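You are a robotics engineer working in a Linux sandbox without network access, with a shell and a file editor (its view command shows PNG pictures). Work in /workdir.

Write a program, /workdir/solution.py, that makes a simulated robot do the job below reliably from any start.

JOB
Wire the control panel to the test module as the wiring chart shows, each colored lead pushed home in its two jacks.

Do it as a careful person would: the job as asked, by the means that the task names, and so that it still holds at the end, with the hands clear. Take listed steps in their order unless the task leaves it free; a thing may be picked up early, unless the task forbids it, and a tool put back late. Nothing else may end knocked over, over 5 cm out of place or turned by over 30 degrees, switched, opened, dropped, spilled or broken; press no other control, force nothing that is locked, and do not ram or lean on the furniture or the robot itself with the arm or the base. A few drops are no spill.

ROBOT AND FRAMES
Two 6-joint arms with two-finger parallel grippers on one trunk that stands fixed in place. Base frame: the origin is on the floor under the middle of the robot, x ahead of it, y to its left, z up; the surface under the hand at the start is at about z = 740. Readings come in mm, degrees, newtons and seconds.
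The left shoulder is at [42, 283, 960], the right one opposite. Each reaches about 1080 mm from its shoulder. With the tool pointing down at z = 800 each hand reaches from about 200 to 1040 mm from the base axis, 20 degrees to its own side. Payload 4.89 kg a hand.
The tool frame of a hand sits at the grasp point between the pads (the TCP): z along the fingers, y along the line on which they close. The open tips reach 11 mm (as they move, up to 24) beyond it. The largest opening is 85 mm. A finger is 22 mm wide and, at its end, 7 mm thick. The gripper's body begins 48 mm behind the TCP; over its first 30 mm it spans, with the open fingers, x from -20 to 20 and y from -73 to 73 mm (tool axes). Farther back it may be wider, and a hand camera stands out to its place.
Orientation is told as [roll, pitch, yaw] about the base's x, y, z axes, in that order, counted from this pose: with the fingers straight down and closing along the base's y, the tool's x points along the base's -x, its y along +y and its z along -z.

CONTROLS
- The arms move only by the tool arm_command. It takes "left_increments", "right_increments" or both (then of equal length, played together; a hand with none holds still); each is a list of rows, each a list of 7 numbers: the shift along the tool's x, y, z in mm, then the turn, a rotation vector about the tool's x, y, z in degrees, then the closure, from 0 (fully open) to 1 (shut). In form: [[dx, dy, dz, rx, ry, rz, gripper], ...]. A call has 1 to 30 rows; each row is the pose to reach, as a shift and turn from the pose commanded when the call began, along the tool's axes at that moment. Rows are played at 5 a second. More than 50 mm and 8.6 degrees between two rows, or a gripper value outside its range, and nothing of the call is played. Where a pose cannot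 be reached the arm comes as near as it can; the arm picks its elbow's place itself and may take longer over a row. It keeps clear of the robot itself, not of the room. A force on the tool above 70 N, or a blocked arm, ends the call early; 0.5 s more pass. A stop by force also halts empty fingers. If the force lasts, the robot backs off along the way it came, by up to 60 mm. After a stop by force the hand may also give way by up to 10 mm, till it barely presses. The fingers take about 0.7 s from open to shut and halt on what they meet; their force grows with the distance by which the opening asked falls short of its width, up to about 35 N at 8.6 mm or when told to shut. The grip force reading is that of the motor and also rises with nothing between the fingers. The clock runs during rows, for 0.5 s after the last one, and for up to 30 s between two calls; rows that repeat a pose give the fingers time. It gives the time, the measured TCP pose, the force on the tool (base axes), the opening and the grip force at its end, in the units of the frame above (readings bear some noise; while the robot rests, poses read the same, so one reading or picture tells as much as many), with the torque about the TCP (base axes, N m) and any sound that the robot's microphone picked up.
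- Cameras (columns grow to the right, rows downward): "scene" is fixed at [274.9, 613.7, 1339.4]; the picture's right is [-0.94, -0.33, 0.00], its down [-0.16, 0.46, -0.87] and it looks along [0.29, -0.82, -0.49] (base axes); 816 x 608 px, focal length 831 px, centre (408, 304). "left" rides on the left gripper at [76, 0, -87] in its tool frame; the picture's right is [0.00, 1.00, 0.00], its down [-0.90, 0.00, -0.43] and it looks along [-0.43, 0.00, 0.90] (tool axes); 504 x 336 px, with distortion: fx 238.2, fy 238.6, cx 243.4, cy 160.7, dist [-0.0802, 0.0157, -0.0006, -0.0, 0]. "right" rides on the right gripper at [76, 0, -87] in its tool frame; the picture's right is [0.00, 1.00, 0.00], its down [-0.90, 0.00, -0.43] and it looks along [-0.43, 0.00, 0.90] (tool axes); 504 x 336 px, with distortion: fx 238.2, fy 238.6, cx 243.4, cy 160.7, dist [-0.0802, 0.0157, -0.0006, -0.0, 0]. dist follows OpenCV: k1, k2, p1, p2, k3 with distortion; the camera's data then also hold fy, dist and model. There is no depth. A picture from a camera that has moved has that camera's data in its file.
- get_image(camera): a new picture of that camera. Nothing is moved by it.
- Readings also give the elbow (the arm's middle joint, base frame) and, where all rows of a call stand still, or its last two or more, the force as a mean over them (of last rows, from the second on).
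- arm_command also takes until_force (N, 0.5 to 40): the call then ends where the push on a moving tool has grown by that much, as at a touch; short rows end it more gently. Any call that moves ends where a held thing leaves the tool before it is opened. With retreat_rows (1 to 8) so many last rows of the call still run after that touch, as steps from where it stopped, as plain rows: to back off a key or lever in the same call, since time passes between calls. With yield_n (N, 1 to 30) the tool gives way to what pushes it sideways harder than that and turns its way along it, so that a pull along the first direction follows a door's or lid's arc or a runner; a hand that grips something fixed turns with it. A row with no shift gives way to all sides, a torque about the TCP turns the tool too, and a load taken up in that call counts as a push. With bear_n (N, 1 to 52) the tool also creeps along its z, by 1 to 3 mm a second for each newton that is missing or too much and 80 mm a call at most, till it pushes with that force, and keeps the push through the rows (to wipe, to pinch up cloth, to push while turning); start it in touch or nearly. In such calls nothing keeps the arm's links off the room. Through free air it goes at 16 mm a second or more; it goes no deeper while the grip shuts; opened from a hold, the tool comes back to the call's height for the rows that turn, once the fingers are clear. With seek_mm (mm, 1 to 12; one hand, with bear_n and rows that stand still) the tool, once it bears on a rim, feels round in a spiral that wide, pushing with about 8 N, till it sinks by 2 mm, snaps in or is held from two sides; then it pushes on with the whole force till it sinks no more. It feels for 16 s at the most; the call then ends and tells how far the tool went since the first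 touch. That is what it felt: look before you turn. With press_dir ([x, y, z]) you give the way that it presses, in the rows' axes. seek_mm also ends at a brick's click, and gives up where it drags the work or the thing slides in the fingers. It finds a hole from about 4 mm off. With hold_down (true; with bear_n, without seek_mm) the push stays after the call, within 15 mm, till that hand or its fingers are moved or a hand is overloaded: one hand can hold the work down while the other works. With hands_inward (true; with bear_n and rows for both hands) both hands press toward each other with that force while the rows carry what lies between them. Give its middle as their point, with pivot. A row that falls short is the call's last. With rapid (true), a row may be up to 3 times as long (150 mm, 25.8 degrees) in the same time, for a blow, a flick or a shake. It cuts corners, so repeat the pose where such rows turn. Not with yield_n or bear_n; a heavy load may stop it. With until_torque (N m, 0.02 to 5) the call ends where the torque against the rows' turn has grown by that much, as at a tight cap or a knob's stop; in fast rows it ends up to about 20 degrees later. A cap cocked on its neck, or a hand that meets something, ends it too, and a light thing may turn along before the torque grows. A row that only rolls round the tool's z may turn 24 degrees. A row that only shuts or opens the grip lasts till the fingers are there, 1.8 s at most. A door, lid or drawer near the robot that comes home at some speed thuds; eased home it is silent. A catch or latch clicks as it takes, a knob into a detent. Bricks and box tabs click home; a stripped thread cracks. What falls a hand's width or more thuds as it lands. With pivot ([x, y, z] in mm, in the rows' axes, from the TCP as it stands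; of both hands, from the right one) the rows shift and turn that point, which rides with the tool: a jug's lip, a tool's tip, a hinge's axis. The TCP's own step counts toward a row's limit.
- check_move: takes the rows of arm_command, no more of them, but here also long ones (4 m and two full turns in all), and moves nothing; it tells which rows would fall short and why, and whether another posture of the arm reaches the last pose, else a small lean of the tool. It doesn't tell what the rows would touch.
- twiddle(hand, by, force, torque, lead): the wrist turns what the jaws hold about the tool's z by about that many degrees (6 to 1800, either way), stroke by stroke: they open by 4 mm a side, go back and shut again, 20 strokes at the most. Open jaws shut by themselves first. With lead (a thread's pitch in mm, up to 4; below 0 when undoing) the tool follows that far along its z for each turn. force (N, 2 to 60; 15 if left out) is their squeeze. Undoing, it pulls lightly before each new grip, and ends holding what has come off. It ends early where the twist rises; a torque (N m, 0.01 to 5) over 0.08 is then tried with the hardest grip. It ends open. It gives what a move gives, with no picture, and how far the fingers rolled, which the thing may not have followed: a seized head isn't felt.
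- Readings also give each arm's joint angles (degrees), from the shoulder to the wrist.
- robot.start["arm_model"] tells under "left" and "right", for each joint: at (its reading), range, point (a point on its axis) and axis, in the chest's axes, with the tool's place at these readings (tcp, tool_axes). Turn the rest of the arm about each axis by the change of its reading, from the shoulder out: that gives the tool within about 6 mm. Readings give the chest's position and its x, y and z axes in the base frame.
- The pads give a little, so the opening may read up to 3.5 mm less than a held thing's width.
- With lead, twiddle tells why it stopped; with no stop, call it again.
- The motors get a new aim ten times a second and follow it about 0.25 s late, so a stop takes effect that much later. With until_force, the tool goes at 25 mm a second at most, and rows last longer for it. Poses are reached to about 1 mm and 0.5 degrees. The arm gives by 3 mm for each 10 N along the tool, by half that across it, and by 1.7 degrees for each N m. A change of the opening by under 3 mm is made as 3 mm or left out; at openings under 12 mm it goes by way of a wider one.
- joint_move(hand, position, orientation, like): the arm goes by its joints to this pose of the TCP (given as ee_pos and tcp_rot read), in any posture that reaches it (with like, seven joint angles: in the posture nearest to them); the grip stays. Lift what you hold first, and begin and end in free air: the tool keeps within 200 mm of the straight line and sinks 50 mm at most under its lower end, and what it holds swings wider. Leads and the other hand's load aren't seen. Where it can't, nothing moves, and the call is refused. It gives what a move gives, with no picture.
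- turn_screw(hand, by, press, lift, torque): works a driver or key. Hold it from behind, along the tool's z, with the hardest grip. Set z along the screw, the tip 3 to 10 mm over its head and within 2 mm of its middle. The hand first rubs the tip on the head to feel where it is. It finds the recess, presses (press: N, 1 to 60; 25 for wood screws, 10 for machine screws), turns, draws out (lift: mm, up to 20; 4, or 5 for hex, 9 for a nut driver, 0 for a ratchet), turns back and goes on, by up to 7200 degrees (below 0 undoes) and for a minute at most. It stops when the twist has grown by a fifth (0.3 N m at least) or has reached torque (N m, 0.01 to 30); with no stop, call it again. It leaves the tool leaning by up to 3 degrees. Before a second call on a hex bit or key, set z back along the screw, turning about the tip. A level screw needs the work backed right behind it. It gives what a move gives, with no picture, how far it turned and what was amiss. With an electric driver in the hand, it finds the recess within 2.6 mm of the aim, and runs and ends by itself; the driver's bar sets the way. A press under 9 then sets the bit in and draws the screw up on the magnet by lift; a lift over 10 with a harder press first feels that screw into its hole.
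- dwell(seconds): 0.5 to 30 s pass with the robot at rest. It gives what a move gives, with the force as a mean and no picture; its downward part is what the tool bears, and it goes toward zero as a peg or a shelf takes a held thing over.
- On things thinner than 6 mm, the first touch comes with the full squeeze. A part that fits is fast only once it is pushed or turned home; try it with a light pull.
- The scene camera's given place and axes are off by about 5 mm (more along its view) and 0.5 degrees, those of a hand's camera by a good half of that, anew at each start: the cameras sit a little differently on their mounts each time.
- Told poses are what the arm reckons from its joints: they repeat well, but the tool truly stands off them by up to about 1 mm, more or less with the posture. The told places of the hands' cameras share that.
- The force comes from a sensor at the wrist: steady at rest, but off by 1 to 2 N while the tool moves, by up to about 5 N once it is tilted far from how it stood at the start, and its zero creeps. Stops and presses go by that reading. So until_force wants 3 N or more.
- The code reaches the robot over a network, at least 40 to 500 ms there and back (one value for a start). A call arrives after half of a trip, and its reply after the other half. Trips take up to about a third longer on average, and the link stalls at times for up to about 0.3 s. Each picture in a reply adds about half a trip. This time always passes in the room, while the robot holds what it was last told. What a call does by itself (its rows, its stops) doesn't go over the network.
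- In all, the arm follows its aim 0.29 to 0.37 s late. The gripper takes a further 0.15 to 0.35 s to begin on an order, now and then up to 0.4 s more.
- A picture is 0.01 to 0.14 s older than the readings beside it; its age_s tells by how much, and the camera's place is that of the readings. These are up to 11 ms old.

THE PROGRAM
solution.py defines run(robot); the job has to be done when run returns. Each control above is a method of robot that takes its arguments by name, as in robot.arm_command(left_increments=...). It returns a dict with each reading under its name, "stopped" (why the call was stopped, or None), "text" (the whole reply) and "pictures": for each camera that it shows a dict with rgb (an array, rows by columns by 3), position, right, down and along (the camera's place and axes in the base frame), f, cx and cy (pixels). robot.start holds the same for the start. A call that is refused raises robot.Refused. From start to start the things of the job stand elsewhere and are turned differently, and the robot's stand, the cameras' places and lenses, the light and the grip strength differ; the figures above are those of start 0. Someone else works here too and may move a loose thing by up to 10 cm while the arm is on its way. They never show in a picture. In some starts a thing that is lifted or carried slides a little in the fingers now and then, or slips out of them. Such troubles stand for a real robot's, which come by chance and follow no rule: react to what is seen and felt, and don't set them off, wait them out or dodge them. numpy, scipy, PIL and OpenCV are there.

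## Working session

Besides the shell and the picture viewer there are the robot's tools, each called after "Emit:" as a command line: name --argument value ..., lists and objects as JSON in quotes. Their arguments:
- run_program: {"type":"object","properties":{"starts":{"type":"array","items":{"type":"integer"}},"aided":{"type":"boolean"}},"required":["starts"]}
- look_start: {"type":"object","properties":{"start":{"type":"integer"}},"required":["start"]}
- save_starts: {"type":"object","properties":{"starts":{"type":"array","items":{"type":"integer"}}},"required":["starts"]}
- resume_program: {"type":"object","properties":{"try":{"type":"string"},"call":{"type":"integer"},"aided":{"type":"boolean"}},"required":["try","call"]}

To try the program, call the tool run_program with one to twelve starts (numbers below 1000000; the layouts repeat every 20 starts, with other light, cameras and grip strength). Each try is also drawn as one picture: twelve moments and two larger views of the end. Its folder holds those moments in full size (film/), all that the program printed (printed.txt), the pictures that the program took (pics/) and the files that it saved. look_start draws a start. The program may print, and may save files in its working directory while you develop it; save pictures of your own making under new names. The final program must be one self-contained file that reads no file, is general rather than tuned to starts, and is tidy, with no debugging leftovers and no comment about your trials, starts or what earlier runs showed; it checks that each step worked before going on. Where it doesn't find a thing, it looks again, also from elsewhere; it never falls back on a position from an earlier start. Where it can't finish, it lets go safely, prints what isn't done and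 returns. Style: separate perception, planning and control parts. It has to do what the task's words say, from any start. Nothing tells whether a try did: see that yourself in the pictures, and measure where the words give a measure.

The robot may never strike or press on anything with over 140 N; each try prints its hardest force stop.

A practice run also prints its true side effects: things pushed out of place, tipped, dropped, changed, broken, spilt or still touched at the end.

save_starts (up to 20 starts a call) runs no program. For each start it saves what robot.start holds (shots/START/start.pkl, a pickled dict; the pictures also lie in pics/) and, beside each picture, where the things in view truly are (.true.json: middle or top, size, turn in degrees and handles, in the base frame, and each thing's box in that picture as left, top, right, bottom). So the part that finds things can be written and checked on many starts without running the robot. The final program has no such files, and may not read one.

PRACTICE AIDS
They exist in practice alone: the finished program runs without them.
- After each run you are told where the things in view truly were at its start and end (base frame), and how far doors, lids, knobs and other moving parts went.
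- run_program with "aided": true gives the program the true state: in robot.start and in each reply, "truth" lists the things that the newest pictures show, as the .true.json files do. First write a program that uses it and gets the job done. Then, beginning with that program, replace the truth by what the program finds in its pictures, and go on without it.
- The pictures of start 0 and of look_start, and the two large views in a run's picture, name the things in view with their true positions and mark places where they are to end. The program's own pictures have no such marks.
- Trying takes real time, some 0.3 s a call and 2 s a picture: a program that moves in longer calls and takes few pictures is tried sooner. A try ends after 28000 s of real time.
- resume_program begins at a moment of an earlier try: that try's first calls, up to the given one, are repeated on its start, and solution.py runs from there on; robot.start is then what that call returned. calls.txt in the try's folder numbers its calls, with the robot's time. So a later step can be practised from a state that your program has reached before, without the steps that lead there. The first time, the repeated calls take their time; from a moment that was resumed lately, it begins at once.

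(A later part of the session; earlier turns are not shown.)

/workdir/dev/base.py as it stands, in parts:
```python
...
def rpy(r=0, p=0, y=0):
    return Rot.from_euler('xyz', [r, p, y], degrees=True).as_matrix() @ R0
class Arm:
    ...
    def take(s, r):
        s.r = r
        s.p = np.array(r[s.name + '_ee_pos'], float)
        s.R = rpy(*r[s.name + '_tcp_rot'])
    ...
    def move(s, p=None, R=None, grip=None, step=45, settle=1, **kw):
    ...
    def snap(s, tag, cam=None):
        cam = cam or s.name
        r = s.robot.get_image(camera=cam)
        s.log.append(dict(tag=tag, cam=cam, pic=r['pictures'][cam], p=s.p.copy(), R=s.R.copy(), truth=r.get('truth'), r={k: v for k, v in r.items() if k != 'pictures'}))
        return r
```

Emit:
run_program --starts '[1]' --aided true

```text
start 1: the program ran to its end; ended at 71 s after 49 calls; force stops 0; side effects: none; picture: runs/003_start1/film.png
truly, at the start (base frame, mm): green lead middle [448.0, 160.0, 743.0]; green plug middle [560.0, 193.0, 746.0], turned -87.0 degrees; green plug middle [563.0, 136.0, 746.0], turned -89.0 degrees; red lead middle [417.0, 80.0, 743.0]; red plug middle [533.0, 91.0, 746.0], turned -97.0 degrees; red plug middle [520.0, 36.0, 746.0], turned -104.0 degrees; yellow lead middle [442.0, -61.0, 743.0]; yellow plug middle [551.0, -23.0, 746.0], turned -85.0 degrees; yellow plug middle [556.0, -81.0, 746.0], turned -85.0 degrees; blue lead middle [454.0, -224.0, 743.0]; blue plug middle [557.0, -168.0, 746.0], turned -76.0 degrees; blue plug middle [571.0, -224.0, 746.0], turned -76.0 degrees; stone abutment middle [650.0, 385.0, 770.0], turned -90.0 degrees; track signal middle [585.0, 420.0, 781.0], turned 180.0 degrees; short stone pier middle [740.0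, 375.0, 774.0], turned -90.0 degrees; girder span middle [647.0, 480.0, 750.0], turned -90.0 degrees
truly, at the end (base frame, mm): green lead middle [448.0, 160.0, 743.0]; green plug middle [560.0, 193.0, 746.0], turned -87.0 degrees; green plug middle [563.0, 136.0, 746.0], turned -89.0 degrees; red lead middle [417.0, 80.0, 743.0]; red plug middle [533.0, 91.0, 746.0], turned -97.0 degrees; red plug middle [520.0, 36.0, 746.0], turned -104.0 degrees; yellow lead middle [442.0, -61.0, 743.0]; yellow plug middle [551.0, -23.0, 746.0], turned -85.0 degrees; yellow plug middle [556.0, -81.0, 746.0], turned -85.0 degrees; blue lead middle [454.0, -224.0, 743.0]; blue plug middle [557.0, -168.0, 746.0], turned -76.0 degrees; blue plug middle [571.0, -224.0, 746.0], turned -76.0 degrees; track signal middle [585.0, 420.0, 781.0], turned 180.0 degrees; wiring chart middle [873.0, 11.0, 885.0], turned -90.0 degrees; bridge track middle [585.0, 555.0, 745.0], turned -90.0 degrees; stone abutment middle [650.0, 385.0, 770.0], turned -90.0 degrees
6 want [ 557 -168  830] got [ 557.3 -168.1  829.4] [0.0, -0.2, -0.1] F [0.0, 0.3, -0.7] T [-0.03, 0.0, 0.03] w 38.6 0.1 None []
right t 29.9 want [ 537 -168  780] got [ 537.1 -167.9  780. ] [-0.1, -0.2, 0.0] F [-0.2, -0.3, 0.3] T [0.07, -0.02, 0.02] w 38.6 0.1 None []
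right t 32.3 want [ 557 -168  830] got [ 556.9 -168.1  829.9] [0.3, 0.2, 0.0] F [-0.3, -0.8, -0.5] T [0.13, -0.04, 0.0] w 38.6 0.1 None []
right t 34.2 want [600 -50 860] got [599.1 -49.9 859.9] [-0.1, -19.7, 0.3] F [-1.1, -1.0, -0.7] T [0.16, -0.18, 0.03] w 85.0 0.1 None []
right t 36.8 want [620 -80 830] got [621.1 -79.7 830.1] [0.1, -40.0, -0.3] F [-1.9, -0.9, -0.4] T [0.12, -0.25, 0.12] w 85.0 0.0 None []
right t 39.7 want [620 110 830] got [618.7 110.5 829.1] [-0.7, -40.1, 0.5] F [-1.8, -0.8, -0.1] T [0.12, -0.22, 0.1] w 85.0 0.1 None []
right t 42.8 want [650 110 800] got [645.8 111.2 818.9] [0.1, -0.3, -0.4] F [-21.3, -5.1, 38.4] T [-0.38, -0.06, -0.29] w 88.1 4.2 None []
right t 45.1 want [650 -80 800] got [653.3  41.4 816.8] [4.7, -0.1, 0.5] F [-3.6, -6.8, 9.5] T [0.61, 0.01, 0.16] w 87.0 1.9 stopped in row 4 (right hand): the held thing left the tool; the commanded pose is now the measured one []
right t 48.3 want [640   0 930] got [638.2  24.1 932.4] [-1.1, -45.3, 1.0] F [-2.3, -0.9, -0.6] T [0.07, -0.29, 0.13] w 85.0 0.1 None []
right t 52.0 want [ 560    0 1000] got [ 5.591e+02 -3.000e-01  9.994e+02] [-0.1, -0.1, 0.0] F [-0.1, 0.0, 0.1] T [0.01, -0.01, -0.03] w 0.0 20.3 None []
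right t 54.9 want [ 5.591e+02 -3.000e-01  9.994e+02] got [ 5.592e+02 -2.000e-01  9.994e+02] [-0.1, -0.1, 0.0] F [0.3, 0.1, 0.1] T [0.0, 0.03, -0.02] w 8.2 0.0 None []
right t 57.9 want [ 5.592e+02 -2.000e-01  9.994e+02] got [ 5.591e+02 -2.000e-01  9.994e+02] [-0.1, -0.1, 0.0] F [0.4, -0.1, -0.2] T [0.02, 0.05, -0.03] w 16.8 0.1 None []
right t 61.1 want [ 5.591e+02 -2.000e-01  9.994e+02] got [ 5.591e+02 -2.000e-01  9.994e+02] [-0.1, -0.1, 0.0] F [0.2, 0.2, -0.2] T [-0.03, 0.02, -0.03] w 26.1 0.1 None []
right t 63.8 want [ 5.591e+02 -2.000e-01  9.994e+02] got [ 5.591e+02 -3.000e-01  9.994e+02] [-0.1, -0.1, 0.0] F [0.3, -0.1, -0.1] T [0.02, 0.04, -0.02] w 33.9 0.0 None []
right t 66.7 want [ 5.591e+02 -3.000e-01  9.994e+02] got [ 5.591e+02 -2.000e-01  9.994e+02] [-0.1, -0.1, 0.0] F [0.3, 0.4, 0.0] T [-0.04, 0.04, -0.02] w 42.9 0.1 None []
right t 69.7 want [ 5.591e+02 -2.000e-01  9.994e+02] got [ 5.591e+02 -2.000e-01  9.994e+02] [-0.1, -0.1, 0.0] F [0.4, 0.2, -0.1] T [-0.02, 0.06, -0.02] w 60.1 0.1 None []
```

```bash
cd /workdir; ls runs/003_start1 runs/003_start1/pics | head -70 | tr '\n' ' '; cut -c1-260 runs/003_start1/printed.txt | sed -n 2,62p; head -5 runs/003_start1/calls.txt | cut -c1-300
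```

```text
runs/003_start1: calls.txt film film.png log.pkl pics printed.txt solution.py  runs/003_start1/pics: 000_left.json 000_left.png 000_right.json 000_right.png 000_scene.json 000_scene.png 003_right.json 003_right.png 006_right.json 006_right.png 008_right.json 008_right.png 012_right.json 012_right.png 015_right.json 015_right.png 018_right.json 018_right.png 021_right.json 021_right.png 024_right.json 024_right.png 027_right.json 027_right.png 030_right.json 030_right.png 033_right.json 033_right.png 035_right.json 035_right.png 038_right.json 038_right.png 040_right.json 040_right.png 043_right.json 043_right.png 045_right.json 045_right.png 048_right.json 048_right.png 050_right.json 050_right.png 053_right.json 053_right.png 055_right.json 055_right.png 058_right.json 058_right.png 060_right.json 060_right.png left t 2.1 want [ 450  450 1050] got [ 449.7  450.2 1049.6] [-0.1, -0.1, 0.0] F [0.5, -0.5, -0.2] T [0.06, 0.06, 0.02] w 85.0 0.1 None []
time_s: 2.1
left_ee_pos: [449.7, 450.2, 1049.6]
left_tcp_rot: [-0.1, -0.1, 0.0]
left_contact_force: [0.5, -0.5, -0.2]
left_torque: [0.06, 0.06, 0.02]
left_grip_width: 85.0
left_gripper_force: 0.1
left_joint angles: [-24.6, -16.0, 0.0, 117.3, 101.3, 89.9, -24.6]
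left_elbow: [-44.0, 364.9, 1367.9]
right_ee_pos: [647.9, -238.2, 1101.5]
right_tcp_rot: [0.0, -0.1, -0.1]
right_contact_force: [0.1, -0.6, -0.5]
right_torque: [0.08, 0.02, -0.01]
right_grip_width: 85.0
right_gripper_force: 0.0
right_joint angles: [4.6, 14.9, 0.0, 79.1, 94.1, 90.0, 4.7]
right_elbow: [168.0, -404.1, 1371.0]
left joints allow a turn about the tool's z of: [150.0, -200.0]
chest position: [-0.0, -0.2, 960.2]
chest axes: [[1.0, 0.0001, -0.0001], [-0.0001, 1.0, 0.0], [0.0001, 0.0, 1.0]]
dict_keys(['stopped', 'text', 'time_s', 'left_ee_pos', 'left_tcp_rot', 'left_contact_force', 'left_torque', 'left_grip_width', 'left_gripper_force', 'left_joint angles', 'left_elbow', 'right_ee_pos', 'right_tcp_rot', 'right_contact_force', 'right_torque', 'rig
right t 4.8 want [ 560    0 1000] got [5.5890e+02 4.0000e-01 1.0001e+03] [0.0, -0.1, -0.1] F [-0.1, -0.4, -1.1] T [0.08, -0.02, 0.02] w 85.0 0.1 None []
taken
dict_keys(['stopped', 'text', 'taken', 'truth', 'pictures'])
right t 8.0 want [563 136 830] got [563.  136.4 830.2] [0.0, -0.2, -0.1] F [-0.6, -0.1, -0.1] T [0.05, -0.09, 0.01] w 38.6 0.0 None []
right t 10.3 want [543 136 780] got [542.7 136.1 779.5] [-0.3, 0.2, 0.4] F [0.0, -0.3, 0.2] T [0.07, 0.01, 0.02] w 38.6 0.0 None []
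right t 12.6 want [563 136 830] got [563.3 135.1 830.7] [0.5, 0.1, -0.1] F [0.3, 0.0, -0.1] T [0.02, 0.04, 0.04] w 38.6 0.0 None []
right t 14.6 want [520  36 830] got [520.2  35.8 830.4] [0.0, -0.2, -0.1] F [-0.5, 0.1, -0.2] T [0.0, -0.07, 0.01] w 38.6 0.0 None []
right t 16.9 want [500  36 780] got [500.1  36.1 779.7] [-0.4, 0.3, -0.1] F [0.6, -0.1, -0.4] T [0.04, 0.07, 0.01] w 38.6 0.1 None []
right t 19.3 want [520  36 830] got [519.3  36.3 830.1] [0.0, -0.1, -0.1] F [0.0, 0.0, -0.5] T [-0.02, 0.0, 0.01] w 38.6 0.0 None []
right t 21.2 want [556 -81 830] got [556.9 -81.1 829.8] [0.5, 0.1, 0.4] F [-0.2, 0.2, -0.8] T [-0.03, 0.0, 0.01] w 38.6 0.1 None []
right t 23.6 want [536 -81 780] got [535.4 -81.1 779.6] [0.0, -0.2, -0.1] F [0.6, 0.2, -0.2] T [-0.01, 0.1, 0.0] w 38.6 0.0 None []
right t 25.9 want [556 -81 830] got [556.4 -80.9 830.5] [-0.3, 0.2, -0.1] F [0.1, -0.2, -0.8] T [0.04, 0.0, 0.01] w 38.6 0.0 None []
right t 27.6 want [ 557 -168  830] got [ 557.3 -168.1  829.4] [0.0, -0.2, -0.1] F [0.0, 0.3, -0.7] T [-0.03, 0.0, 0.03] w 38.6 0.1 None []
right t 29.9 want [ 537 -168  780] got [ 537.1 -167.9  780. ] [-0.1, -0.2, 0.0] F [-0.2, -0.3, 0.3] T [0.07, -0.02, 0.02] w 38.6 0.1 None []
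right t 32.3 want [ 557 -168  830] got [ 556.9 -168.1  829.9] [0.3, 0.2, 0.0] F [-0.3, -0.8, -0.5] T [0.13, -0.04, 0.0] w 38.6 0.1 None []
right t 34.2 want [600 -50 860] got [599.1 -49.9 859.9] [-0.1, -19.7, 0.3] F [-1.1, -1.0, -0.7] T [0.16, -0.18, 0.03] w 85.0 0.1 None []
right t 36.8 want [620 -80 830] got [621.1 -79.7 830.1] [0.1, -40.0, -0.3] F [-1.9, -0.9, -0.4] T [0.12, -0.25, 0.12] w 85.0 0.0 None []
right t 39.7 want [620 110 830] got [618.7 110.5 829.1] [-0.7, -40.1, 0.5] F [-1.8, -0.8, -0.1] T [0.12, -0.22, 0.1] w 85.0 0.1 None []
right t 42.8 want [650 110 800] got [645.8 111.2 818.9] [0.1, -0.3, -0.4] F [-21.3, -5.1, 38.4] T [-0.38, -0.06, -0.29] w 88.1 4.2 None []
right t 45.1 want [650 -80 800] got [653.3  41.4 816.8] [4.7, -0.1, 0.5] F [-3.6, -6.8, 9.5] T [0.61, 0.01, 0.16] w 87.0 1.9 stopped in row 4 (right hand): the held thing left the tool; the commanded pose is now the measured one []
right t 48.3 want [640   0 930] got [638.2  24.1 932.4] [-1.1, -45.3, 1.0] F [-2.3, -0.9, -0.6] T [0.07, -0.29, 0.13] w 85.0 0.1 None []
right t 52.0 want [ 560    0 1000] got [ 5.591e+02 -3.000e-01  9.994e+02] [-0.1, -0.1, 0.0] F [-0.1, 0.0, 0.1] T [0.01, -0.01, -0.03] w 0.0 20.3 None []
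right t 54.9 want [ 5.591e+02 -3.000e-01  9.994e+02] got [ 5.592e+02 -2.000e-01  9.994e+02] [-0.1, -0.1, 0.0] F [0.3, 0.1, 0.1] T [0.0, 0.03, -0.02] w 8.2 0.0 None []
right t 57.9 want [ 5.592e+02 -2.000e-01  9.994e+02] got [ 5.591e+02 -2.000e-01  9.994e+02] [-0.1, -0.1, 0.0] F [0.4, -0.1, -0.2] T [0.02, 0.05, -0.03] w 16.8 0.1 None []
right t 61.1 want [ 5.591e+02 -2.000e-01  9.994e+02] got [ 5.591e+02 -2.000e-01  9.994e+02] [-0.1, -0.1, 0.0] F [0.2, 0.2, -0.2] T [-0.03, 0.02, -0.03] w 26.1 0.1 None []
right t 63.8 want [ 5.591e+02 -2.000e-01  9.994e+02] got [ 5.591e+02 -3.000e-01  9.994e+02] [-0.1, -0.1, 0.0] F [0.3, -0.1, -0.1] T [0.02, 0.04, -0.02] w 33.9 0.0 None []
right t 66.7 want [ 5.591e+02 -3.000e-01  9.994e+02] got [ 5.591e+02 -2.000e-01  9.994e+02] [-0.1, -0.1, 0.0] F [0.3, 0.4, 0.0] T [-0.04, 0.04, -0.02] w 42.9 0.1 None []
right t 69.7 want [ 5.591e+02 -2.000e-01  9.994e+02] got [ 5.591e+02 -2.000e-01  9.994e+02] [-0.1, -0.1, 0.0] F [0.4, 0.2, -0.1] T [-0.02, 0.06, -0.02] w 60.1 0.1 None []
1 2.1 s arm_command
2 4.8 s arm_command
3 5.3 s get_image
4 8.0 s arm_command
5 8.4 s get_image
```

```bash
cd /workdir; cat > dev/sheet.py <<'EOF'
import pickle, sys, numpy as np, cv2
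def sheet(ims, cols, path, scale=1.0, tags=None):
    h=max(i.shape[0] for i in ims); w=max(i.shape[1] for i in ims)
    h=int(h*scale); w=int(w*scale)
    rows=(len(ims)+cols-1)//cols
    out=np.zeros((rows*h,cols*w,3),np.uint8)
    for k,im in enumerate(ims):
        if im.ndim==2: im=np.dstack([im]*3)
        if scale!=1: im=cv2.resize(im,None,fx=scale,fy=scale,interpolation=cv2.INTER_CUBIC if scale>1 else cv2.INTER_AREA)
        im=np.ascontiguousarray(im[:h,:w])
        if tags: cv2.putText(im,str(tags[k]),(3,14),0,0.5,(255,0,255),1,cv2.LINE_AA)
        out[(k//cols)*h:(k//cols)*h+im.shape[0],(k%cols)*w:(k%cols)*w+im.shape[1]]=im
    cv2.imwrite(path,out[:,:,::-1])
EOF
python3 -c "
import sys; sys.path.insert(0,'dev')
from sheet import *
log=pickle.load(open('runs/003_start1/log.pkl','rb'))
D={l['tag']:l for l in log}
t=['over','plug_g','pluglow_g','pluglow_r','pluglow_y','pluglow_b','m20','m40','p40','chart','shut','g0.8']
sheet([D[k]['pic']['rgb'] for k in t],3,'dev/z.png',1,t)
print([t['name'] for t in D['m40']['truth']])
print(D['m40']['r']['taken'])
for l in log:
    p=l['pic']; print(l['tag'], np.round(l['R'].T@(p['position']-l['p']),1), np.round(l['R'].T@p['along'],4), np.round(l['R'].T@p['right'],4),p['age_s'])
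"
```

```text
['green lead', 'green plug', 'green plug', 'red lead', 'red plug', 'red plug', 'yellow lead', 'yellow plug', 'yellow plug', 'blue lead', 'blue plug', 'blue plug', 'wiring chart', 'new decoder', 'antistatic pad', 'track signal']

over [ 76.2  -0.7 -86.6] [-0.429   0.0018  0.9034] [ 4.0e-04  1.0e+00 -1.7e-03] 0.034
plug_g [ 76.5  -0.8 -86.8] [-0.4292  0.0011  0.9032] [-3.0e-04  1.0e+00 -1.3e-03] 0.046
pluglow_g [ 76.6  -0.5 -86.9] [-0.4296  0.0015  0.903 ] [-5.0e-04  1.0e+00 -1.8e-03] 0.042
plug_r [ 76.8  -0.  -86.8] [-4.285e-01 -1.000e-04  9.035e-01] [-5.e-04  1.e+00  0.e+00] 0.05
pluglow_r [ 76.7  -0.4 -86.6] [-0.4298  0.0011  0.903 ] [-2.0e-04  1.0e+00 -1.4e-03] 0.039
plug_y [ 76.9   0.2 -86.5] [-0.4291 -0.0012  0.9033] [0.     1.0001 0.0012] 0.024
pluglow_y [ 76.5  -0.6 -86.9] [-4.292e-01  7.000e-04  9.033e-01] [-1.e-04  1.e+00 -8.e-04] 0.023
plug_b [ 76.8  -0.3 -86.6] [-4.296e-01  3.000e-04  9.031e-01] [ 7.e-04  1.e+00 -1.e-04] 0.025
pluglow_b [ 76.5  -0.6 -87. ] [-0.4296  0.001   0.903 ] [-8.0e-04  1.0e+00 -1.5e-03] 0.044
m20 [ 76.7  -0.5 -86.6] [-0.4318  0.002   0.902 ] [-0.0011  1.     -0.0025] 0.032
m40 [ 76.7  -0.5 -86.8] [-4.292e-01 -2.000e-04  9.032e-01] [-4.e-04  1.e+00  1.e-04] 0.018
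p40 [ 76.6  -0.6 -86.8] [-0.4302  0.0015  0.9028] [-0.0013  1.     -0.0022] 0.02
p0 [ 76.7  -0.5 -86.6] [-4.292e-01  6.000e-04  9.032e-01] [1.5e-03 1.0e+00 1.0e-04] 0.032
m0 [ 76.    9.8 -86.4] [-0.4269 -0.0109  0.9043] [-0.007   0.9999  0.0087] 0.041
chart [ 76.8  -0.1 -87. ] [-4.305e-01  1.000e-04  9.026e-01] [-5.e-04  1.e+00 -3.e-04] 0.05
shut [ 76.8  -0.5 -86.4] [-0.4304  0.0017  0.9026] [ 6.0e-04  1.0e+00 -1.5e-03] 0.042
g0.9 [ 76.9  -0.6 -86.4] [-0.4304  0.0017  0.9026] [ 6.0e-04  1.0e+00 -1.5e-03] 0.041
g0.8 [ 76.8  -0.6 -86.5] [-0.4304  0.0017  0.9026] [ 6.0e-04  1.0e+00 -1.6e-03] 0.019
g0.7 [ 76.8  -0.6 -86.4] [-0.4304  0.0017  0.9026] [ 6.0e-04  1.0e+00 -1.5e-03] 0.035
g0.6 [ 76.8  -0.5 -86.4] [-0.4304  0.0017  0.9026] [ 6.0e-04  1.0e+00 -1.5e-03] 0.03
g0.5 [ 76.8  -0.6 -86.5] [-0.4304  0.0017  0.9026] [ 6.0e-04  1.0e+00 -1.5e-03] 0.046
g0.3 [ 76.8  -0.6 -86.5] [-0.4304  0.0017  0.9026] [ 6.0e-04  1.0e+00 -1.6e-03] 0.025
```

View /workdir/dev/z.png

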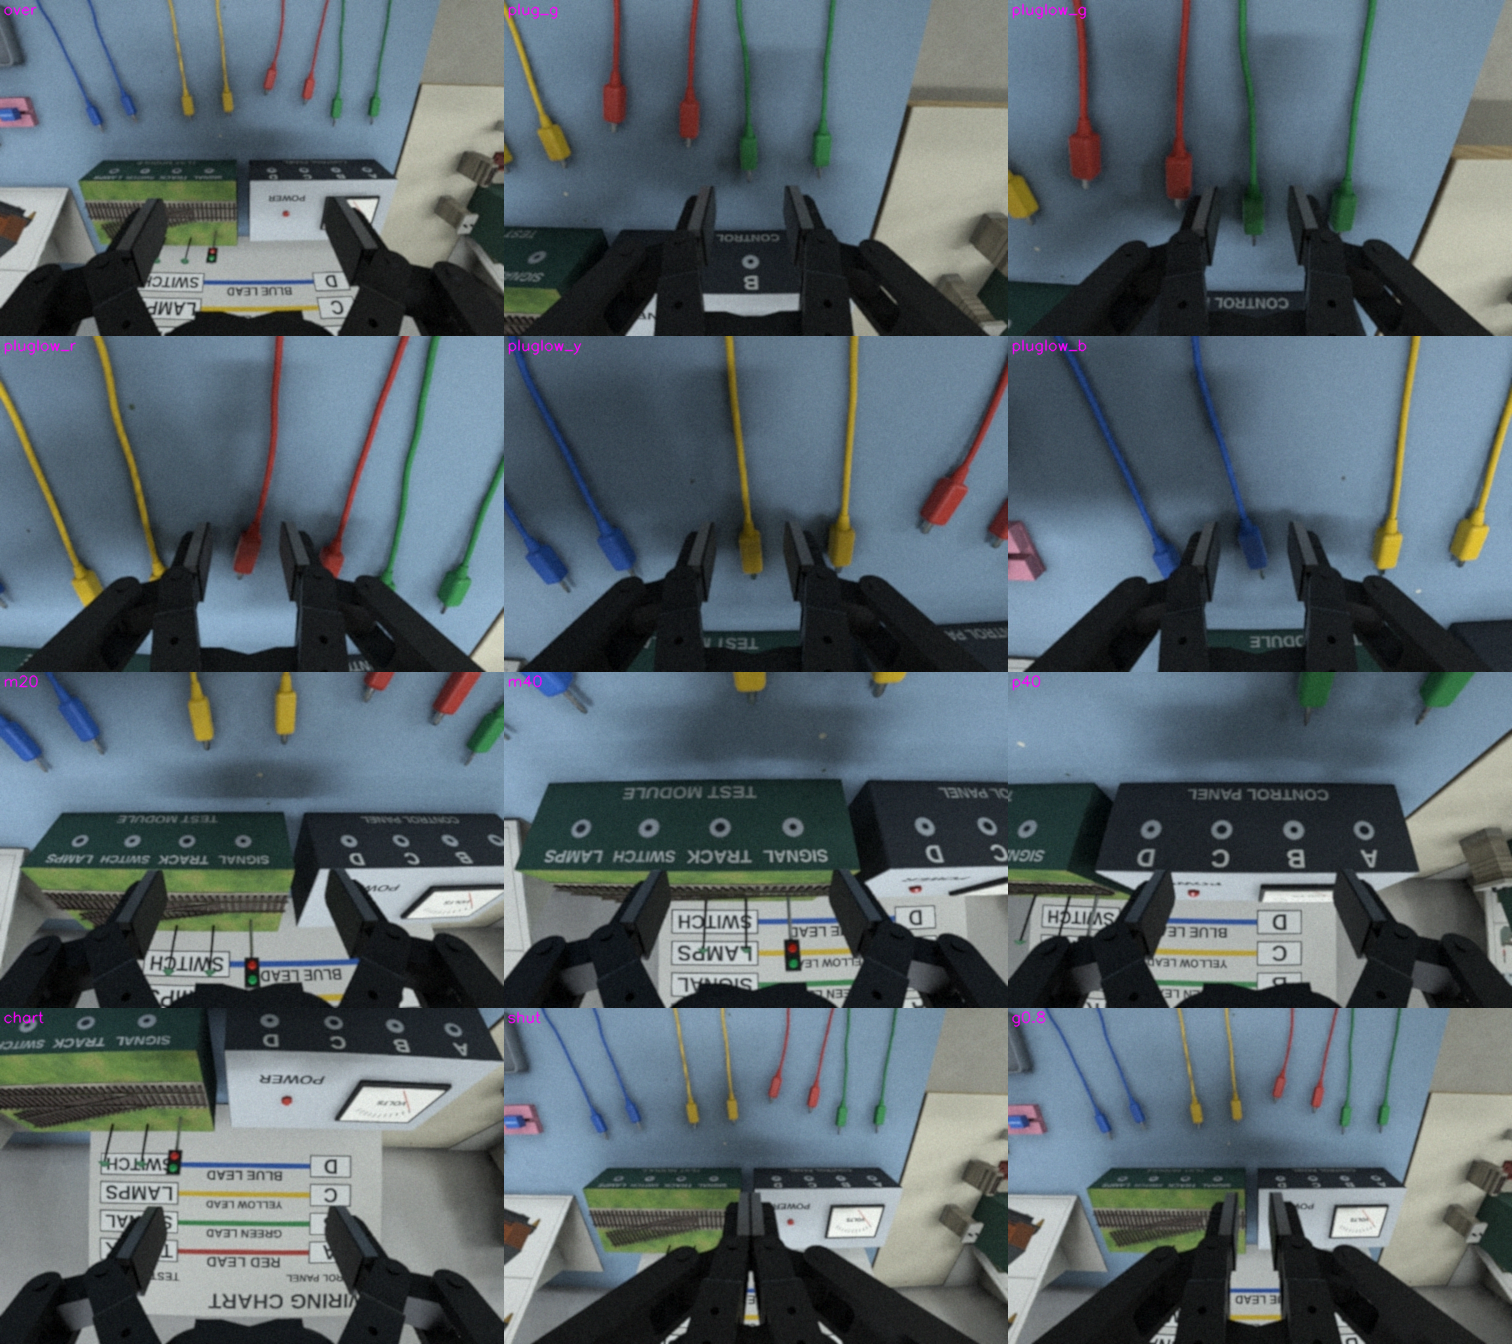

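```bash
cd /workdir; cat > dev/cam.py <<'EOF'
import numpy as np, cv2
class Cam:
    def __init__(s,p):
        s.rgb=p['rgb']; s.c=np.array(p['position'],float)
        M=np.array([p['right'],p['down'],p['along']],float); u,_,v=np.linalg.svd(M); s.M=u@v
        s.K=np.array([[p['f'],0,p['cx']],[0,p.get('fy',p['f']),p['cy']],[0,0,1.]]); s.d=np.array(p.get('dist',np.zeros(5)),float)
    def proj(s,P):
        P=np.asarray(P,float); q=(P-s.c)@s.M.T
        x,y=q[...,0]/q[...,2],q[...,1]/q[...,2]; r=x*x+y*y; k1,k2,p1,p2,k3=s.d
        g=1+r*(k1+r*(k2+r*k3))
        return np.stack([s.K[0,0]*(x*g+2*p1*x*y+p2*(r+2*x*x))+s.K[0,2], s.K[1,1]*(y*g+p1*(r+2*y*y)+2*p2*x*y)+s.K[1,2]],-1)
    def ray(s,uv):
        n=cv2.undistortPointsIter(np.array(uv,float).reshape(-1,1,2),s.K,s.d,None,None,(3,30,1e-9)).reshape(-1,2)
        d=np.c_[n,np.ones(len(n))]@s.M
        return (d/np.linalg.norm(d,axis=1,keepdims=True)).squeeze()
    def warp(s,o,a,b,ra,rb,res):
        A,B=np.meshgrid(np.arange(ra[0],ra[1],res),np.arange(rb[0],rb[1],res))
        P=np.array(o,float)+A[...,None]*np.array(a,float)+B[...,None]*np.array(b,float)
        uv=s.proj(P).astype(np.float32)
        return cv2.remap(s.rgb,uv[...,0],uv[...,1],cv2.INTER_CUBIC)
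def tri(cams,uvs):
    A=np.zeros((3,3)); b=np.zeros(3)
    for c,uv in zip(cams,uvs):
        d=c.ray(uv); Q=np.eye(3)-np.outer(d,d); A+=Q; b+=Q@c.c
    P=np.linalg.solve(A,b)
    return P,[np.round(c.proj(P)-uv,1) for c,uv in zip(cams,uvs)]
EOF
python3 -c "
import sys; sys.path.insert(0,'dev')
from sheet import *
from cam import *
log=pickle.load(open('runs/003_start1/log.pkl','rb'))
D={l['tag']:Cam(l['pic']) for l in log}
for a,b,c in zip([(73,169),(133,168),(187,169),(243,169)],[(77,156),(144,155),(215,155),(288,154)],[(113,172),(142,172),(171,172),(200,172)]):
    print(tri([D['m20'],D['m40']],[a,b]))
print(tri([D['m20'],D['p40']],[(348,168),(142,157)]))
print(tri([D['m20'],D['p40']],[(401,168),(213,157)]))
print('corner',tri([D['m20'],D['m40']],[(291,196),(358,198)]),tri([D['m20'],D['m40']],[(287,141),(337,107)]))
ims=[]
for k,(x,y) in [('m20',(550,-23)),('m20',(556,-81)),('m20',(557,-168)),('pluglow_y',(520,36)),('pluglow_g',(520,36)),('pluglow_r',(551,-23)),('pluglow_g',(563,136)),('plug_g',(533,91)),('pluglow_y',(556,-81)),('pluglow_r',(520,36))]:
    ims.append(np.clip(D[k].warp([x,y,746.5],[0,-1,0],[-1,0,0],(-20,20),(-35,35),1/7).astype(float)*1.5,0,255).astype(np.uint8))
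sheet(ims,5,'dev/z.png')
"
```

```text
(array([ 645.59149512, -195.71900147,  780.18331695]), [array([3.3, 0.2]), array([-4.2,  0.4])])
(array([ 643.6189132 , -144.29154191,  780.22105416]), [array([-0.8,  0. ]), array([ 1. , -0.2])])
(array([645.79603556, -98.30754472, 779.26350403]), [array([-0.6,  0.2]), array([ 0.8, -0.3])])
(array([646.78359917, -50.65047631, 778.21418536]), [array([-0.4,  0.3]), array([ 0.5, -0.3])])
(array([646.71923478,  41.02899062, 778.13510567]), [array([0.5, 1.2]), array([-0.6, -1.6])])
(array([646.15923676,  89.31725029, 778.34155009]), [array([0.5, 0.9]), array([-0.5, -1.2])])
corner (array([639.33340374, -14.4349272 , 811.07008068]), [array([ 0.8, -0.6]), array([-1.1,  0.7])]) (array([654.5278271 ,  -6.71814836, 733.36406958]), [array([-0.9,  0.8]), array([ 1.3, -1. ])])
```

View /workdir/dev/z.png

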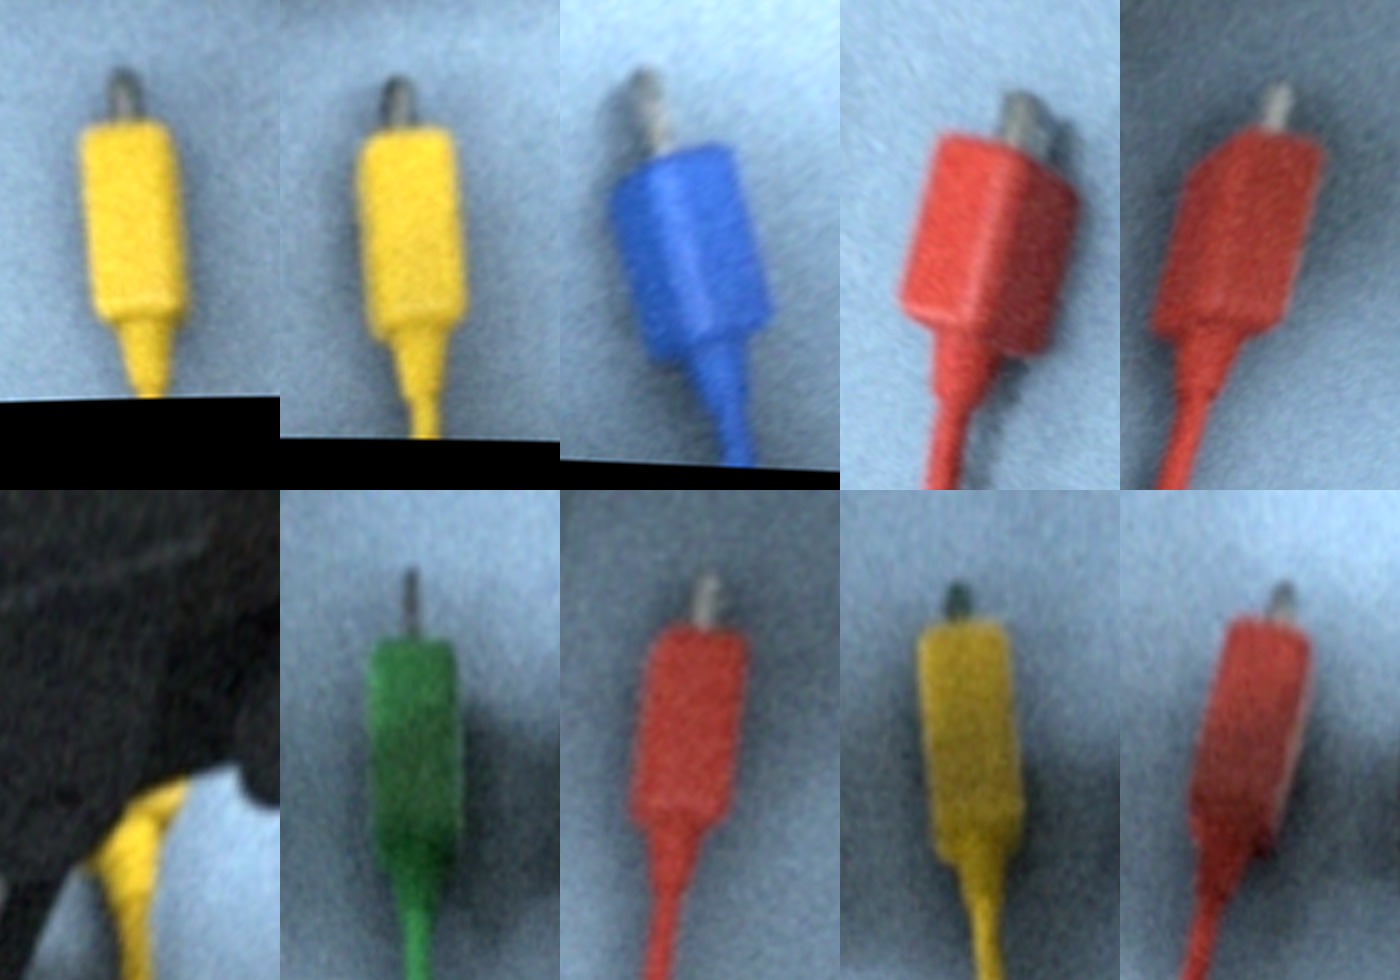

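```bash
cd /workdir; python3 -c "
import sys; sys.path.insert(0,'dev')
from sheet import *
from cam import *
log=pickle.load(open('runs/003_start1/log.pkl','rb'))
D={l['tag']:Cam(l['pic']) for l in log}
ims=[]
for k,y in [('m40',-120),('m20',-120),('p40',112)]:
    ims.append(np.clip(D[k].warp([646,y,779],[0,-1,0],[0,0,-1],(-115,115),(-38,45),1/5).astype(float)*1.5,0,255).astype(np.uint8))
sheet(ims,1,'dev/z.png')
"
```

```text
(no output)
```

View /workdir/dev/z.png

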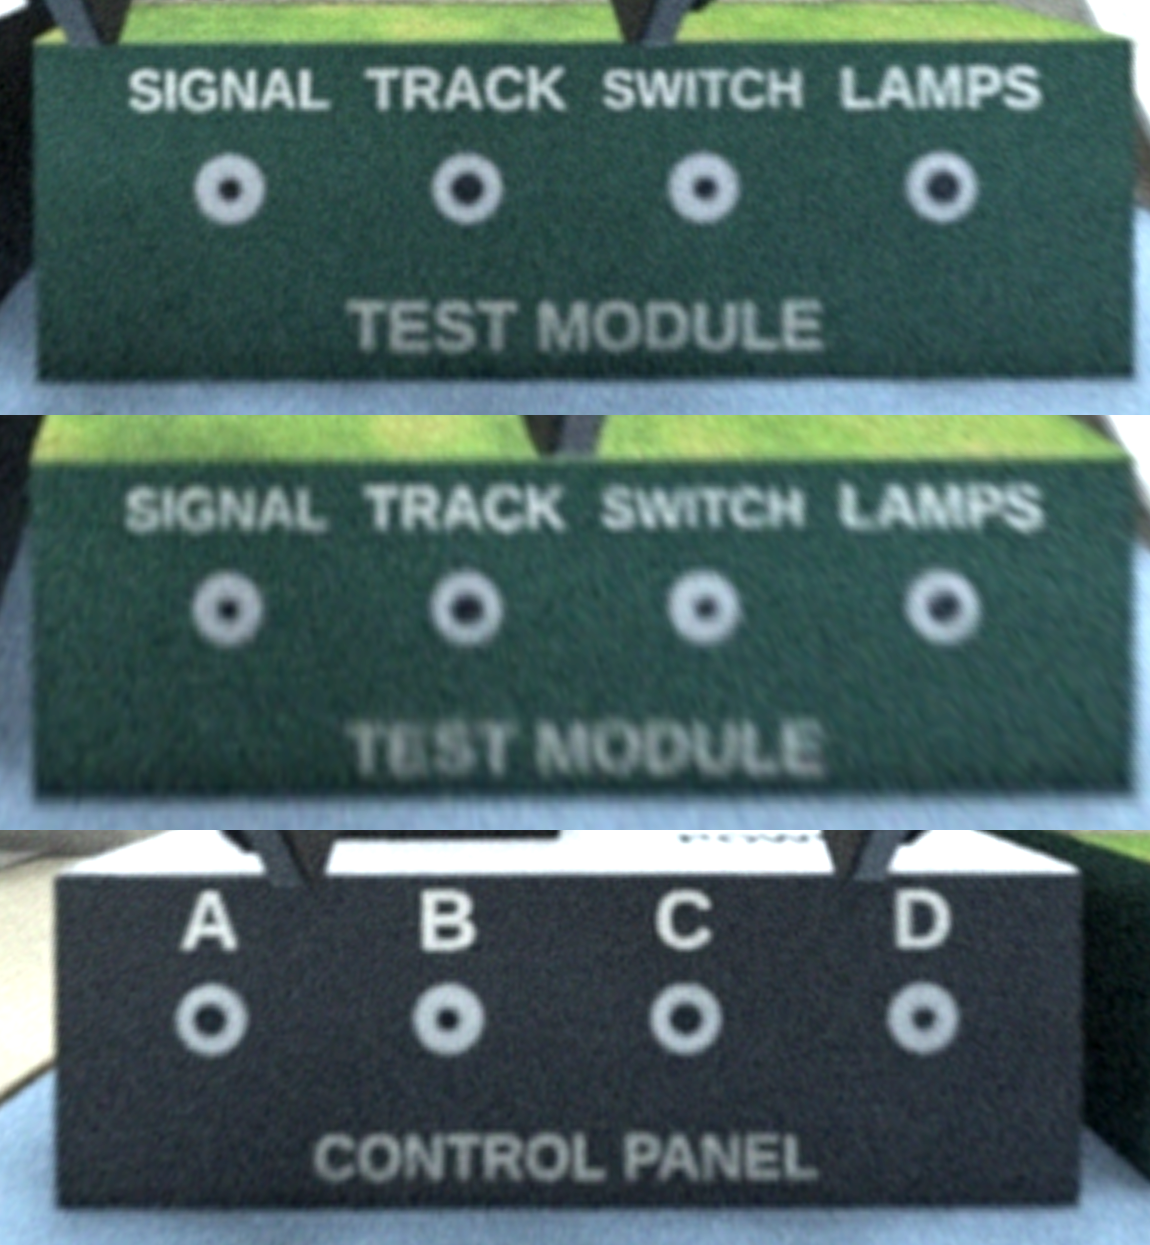

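```bash
cd /workdir; cat > dev/e2.py <<'EOF'
def run(robot):
    log = []
    try:
        go(robot, log)
    finally:
        pickle.dump(log, open('log.pkl', 'wb'))
def go(robot, log):
    L, R = Arm(robot, 'left', log), Arm(robot, 'right', log)
    L.move([450, 450, 1050])
    R.move([605, -30, 850], rpy(), grip=0.85)
    R.move([605, -30, 772], rpy())
    R.move([605, -30, 755], rpy(), until_force=4, step=2)
    z0 = R.p[2]
    R.move([605, -30, 850], rpy(), grip=0.65)
    J = dict(A=184.8, B=137.4, C=90, D=42.6, SIGNAL=-50.8, TRACK=-98.4, SWITCH=-145.8, LAMPS=-193.2)
    for col, jack in [('green', 'B'), ('green', 'SIGNAL'), ('red', 'A'), ('red', 'TRACK')]:
        R.move([560, J[jack] / 2, 930], rpy(), grip=0.65)
        r = R.snap('over')
        ps = [t for t in r['truth'] if t['name'] == col + ' plug' and t['centre'][2] < 770]
        print(ps)
        t = min(ps, key=lambda t: abs(t['centre'][1] - J[jack]))
        yaw = t['yaw'] + 90
        a = np.array([np.cos(np.radians(yaw)), np.sin(np.radians(yaw)), 0])
        pin = 14 if col in ('green', 'blue') else 9.5
        c = np.array(t['centre']) + a * ((-1.5 if pin == 14 else 1) - 3)
        R.move([c[0], c[1], 830], rpy(y=yaw))
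        R.move([c[0], c[1], 765.5], rpy(y=yaw), step=20, settle=2)
        R.snap('pre')
        R.move(grip=1.0, settle=3)
        R.snap('held')
        R.move([c[0], c[1], 830])
        tipx = 3 + 13 + pin
        zt = 779.3 + (765.5 - 746.5)
        R.move([646 - tipx - 10, J[jack], 830], rpy())
        R.move([646 - tipx - 10, J[jack], zt], rpy(), settle=2)
        R.move([646 - tipx - 6, J[jack], zt], rpy(), settle=2)
        r = R.snap('front'); print([t for t in r['truth'] if t['name'] == col + ' plug'])
        R.move([646 - tipx + 6, J[jack], zt], rpy(), step=1.5, until_force=4)
        r = R.snap('touch'); print([t for t in r['truth'] if t['name'] == col + ' plug'])
        r = robot.arm_command(right_increments=[[0, 0, 0, 0, 0, 0, 1.0]] * 5, bear_n=25, seek_mm=4, press_dir=[-1, 0, 0])
        R.take(r); print(r['text'])
        r = R.snap('seek'); print([t for t in r['truth'] if t['name'] == col + ' plug'])
        r = R.move(R.p - [4, 0, 0], step=1, until_force=3); print(r['text'][:200])
        R.move(grip=0.68, settle=2)
        R.move(R.p + [0, 0, 60])
        r = R.snap('after'); print([t for t in r['truth'] if t['name'] == col + ' plug'])
    R.move([560, 0, 980], rpy(), grip=0)
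    R.snap('end')
EOF
cat dev/base.py dev/e2.py > solution.py
```

```text
(no output)
```

Emit:
run_program --starts '[1]' --aided true

```text
start 1: the program ran to its end; ended at 149 s after 87 calls; force stops 0; side effects: none; picture: runs/004_start1/film.png
truly, at the start (base frame, mm): green lead middle [448.0, 160.0, 743.0]; green plug middle [560.0, 193.0, 746.0], turned -87.0 degrees; green plug middle [563.0, 136.0, 746.0], turned -89.0 degrees; red lead middle [417.0, 80.0, 743.0]; red plug middle [533.0, 91.0, 746.0], turned -97.0 degrees; red plug middle [520.0, 36.0, 746.0], turned -104.0 degrees; yellow lead middle [442.0, -61.0, 743.0]; yellow plug middle [551.0, -23.0, 746.0], turned -85.0 degrees; yellow plug middle [556.0, -81.0, 746.0], turned -85.0 degrees; blue lead middle [454.0, -224.0, 743.0]; blue plug middle [557.0, -168.0, 746.0], turned -76.0 degrees; blue plug middle [571.0, -224.0, 746.0], turned -76.0 degrees; stone abutment middle [650.0, 385.0, 770.0], turned -90.0 degrees; track signal middle [585.0, 420.0, 781.0], turned 180.0 degrees; short stone pier middle [740.0, 375.0, 774.0], turned -90.0 degrees; girder span middle [647.0, 480.0, 750.0], turned -90.0 degrees
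truly, at the end (base frame, mm): green lead middle [548.0, 47.0, 761.0]; green plug middle [633.0, -51.0, 780.0], turned -91.0 degrees; green plug middle [633.0, 136.0, 780.0], turned -89.0 degrees; red lead middle [553.0, 43.0, 762.0]; red plug middle [631.0, 185.0, 780.0], turned -90.0 degrees; red plug middle [631.0, -99.0, 781.0], turned -90.0 degrees; yellow lead middle [442.0, -61.0, 743.0]; yellow plug middle [551.0, -23.0, 746.0], turned -85.0 degrees; yellow plug middle [556.0, -81.0, 746.0], turned -85.0 degrees; blue lead middle [454.0, -224.0, 743.0]; blue plug middle [557.0, -168.0, 746.0], turned -76.0 degrees; blue plug middle [571.0, -224.0, 746.0], turned -76.0 degrees; track signal middle [585.0, 420.0, 781.0], turned 180.0 degrees; wiring chart middle [873.0, 11.0, 885.0], turned -90.0 degrees; bridge track middle [585.0, 555.0, 745.0], turned -90.0 degrees; stone abutment middle [650.0, 385.0, 770.0], turned -90.0 degrees
39.2
left_ee_pos: [450.0, 450.0, 1049.7]
left_tcp_rot: [0.0, 0.0, 0.0]
left_contact_force: [0.4, -0.5, 0.4]
left_mean force: [0.22, 0.32, 0.89]
left_torque: [0.05, 0.04, 0.02]
left_grip_width: 85.0
left_gripper_force: 0.1
left_joint angles: [-24.5, -16.0, 0.0, 117.3, 101.3, 90.0, -24.5]
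left_elbow: [-43.0, 365.0, 1369.0]
right_ee_pos: [628.9, -98.9, 803.7]
right_tcp_rot: [-0.3, 3.7, 0.1]
right_contact_force: [-1.3, 0.3, 0.5]
right_mean force: [-9.53, -0.61, 1.3]
right_torque: [0.02, 0.04, 0.01]
right_grip_width: 12.9
right_gripper_force: 26.8
right_joint angles: [17.3, 36.5, 0.0, 93.2, 126.0, 89.2, 17.2]
right_elbow: [298.9, -338.0, 1302.1]
right joints allow a turn about the tool's z of: [150.0, -190.0]
the right tool went since the first touch: [10.5, -0.3, 5.7]
chest position: [-0.0, -0.2, 960.2]
chest axes: [[1.0, 0.0001, 0.0001], [-0.0001, 1.0, 0.0], [-0.0001, 0.0, 1.0]]
heard: snap
stopped in row 5 (right hand): it sank and bears again, or is held from two sides; the commanded pose is now the measured one
[{'name': 'red plug', 'centre': [631.0, 185.0, 780.0], 'size': [13.0, 13.0, 46.0], 'yaw': -90.0, 'tilt': 89, 'foot_top_z': [773.0, 788.0]}, {'name': 'red plug', 'centre': [631.0, -99.0, 781.0], 'size': [13.0, 13.0, 46.0], 'yaw': -90.0, 'tilt': 87, 'foot_top_z': [773.0, 789.0]}]
right t 141.4 want [624.9 -98.9 803.7] got [628.9 -98.9 803.7] [-0.3, 3.7, 0.1] F [0.2, -0.1, 0.5] T [-0.01, -0.05, 0.0] w 12.9 26.6 stopped in row 3 (right hand): the force on the tool changed by as much as was asked; the commanded pose now lies on the row's line, as far along as the tool got []
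time_s: 141.4
left_ee_pos: [450.0, 449.9, 1049.7]
left_tcp_rot: [0.0, 0.0, 0.0]
left_contact_force: [0.5, -0.7, 0.5]
left_torque: [0.09, 0.06, 0.02]
left_grip_width: 85.0
left_gripper_force: 0.1
left_
right t 143.5 want [628.9 -98.9 803.7] got [628.9 -98.9 803.7] [-0.3, 3.7, 0.1] F [0.2, -0.2, -0.3] T [0.01, 0.01, 0.01] w 27.3 0.0 None []
right t 145.2 want [628.9 -98.9 863.7] got [629.1 -98.8 863.2] [-0.3, 3.7, 0.1] F [0.3, -0.3, -0.7] T [0.06, 0.03, -0.01] w 27.3 0.1 None []
[{'name': 'red plug', 'centre': [631.0, 185.0, 780.0], 'size': [13.0, 13.0, 46.0], 'yaw': -90.0, 'tilt': 89, 'foot_top_z': [773.0, 788.0]}, {'name': 'red plug', 'centre': [631.0, -99.0, 781.0], 'size': [13.0, 13.0, 46.0], 'yaw': -90.0, 'tilt': 87, 'foot_top_z': [773.0, 789.0]}]
right t 147.9 want [560   0 980] got [559.4   0.  980. ] [-0.2, 0.2, 0.0] F [-0.2, -0.2, 0.0] T [0.03, -0.06, 0.01] w 85.0 0.2 None []
```

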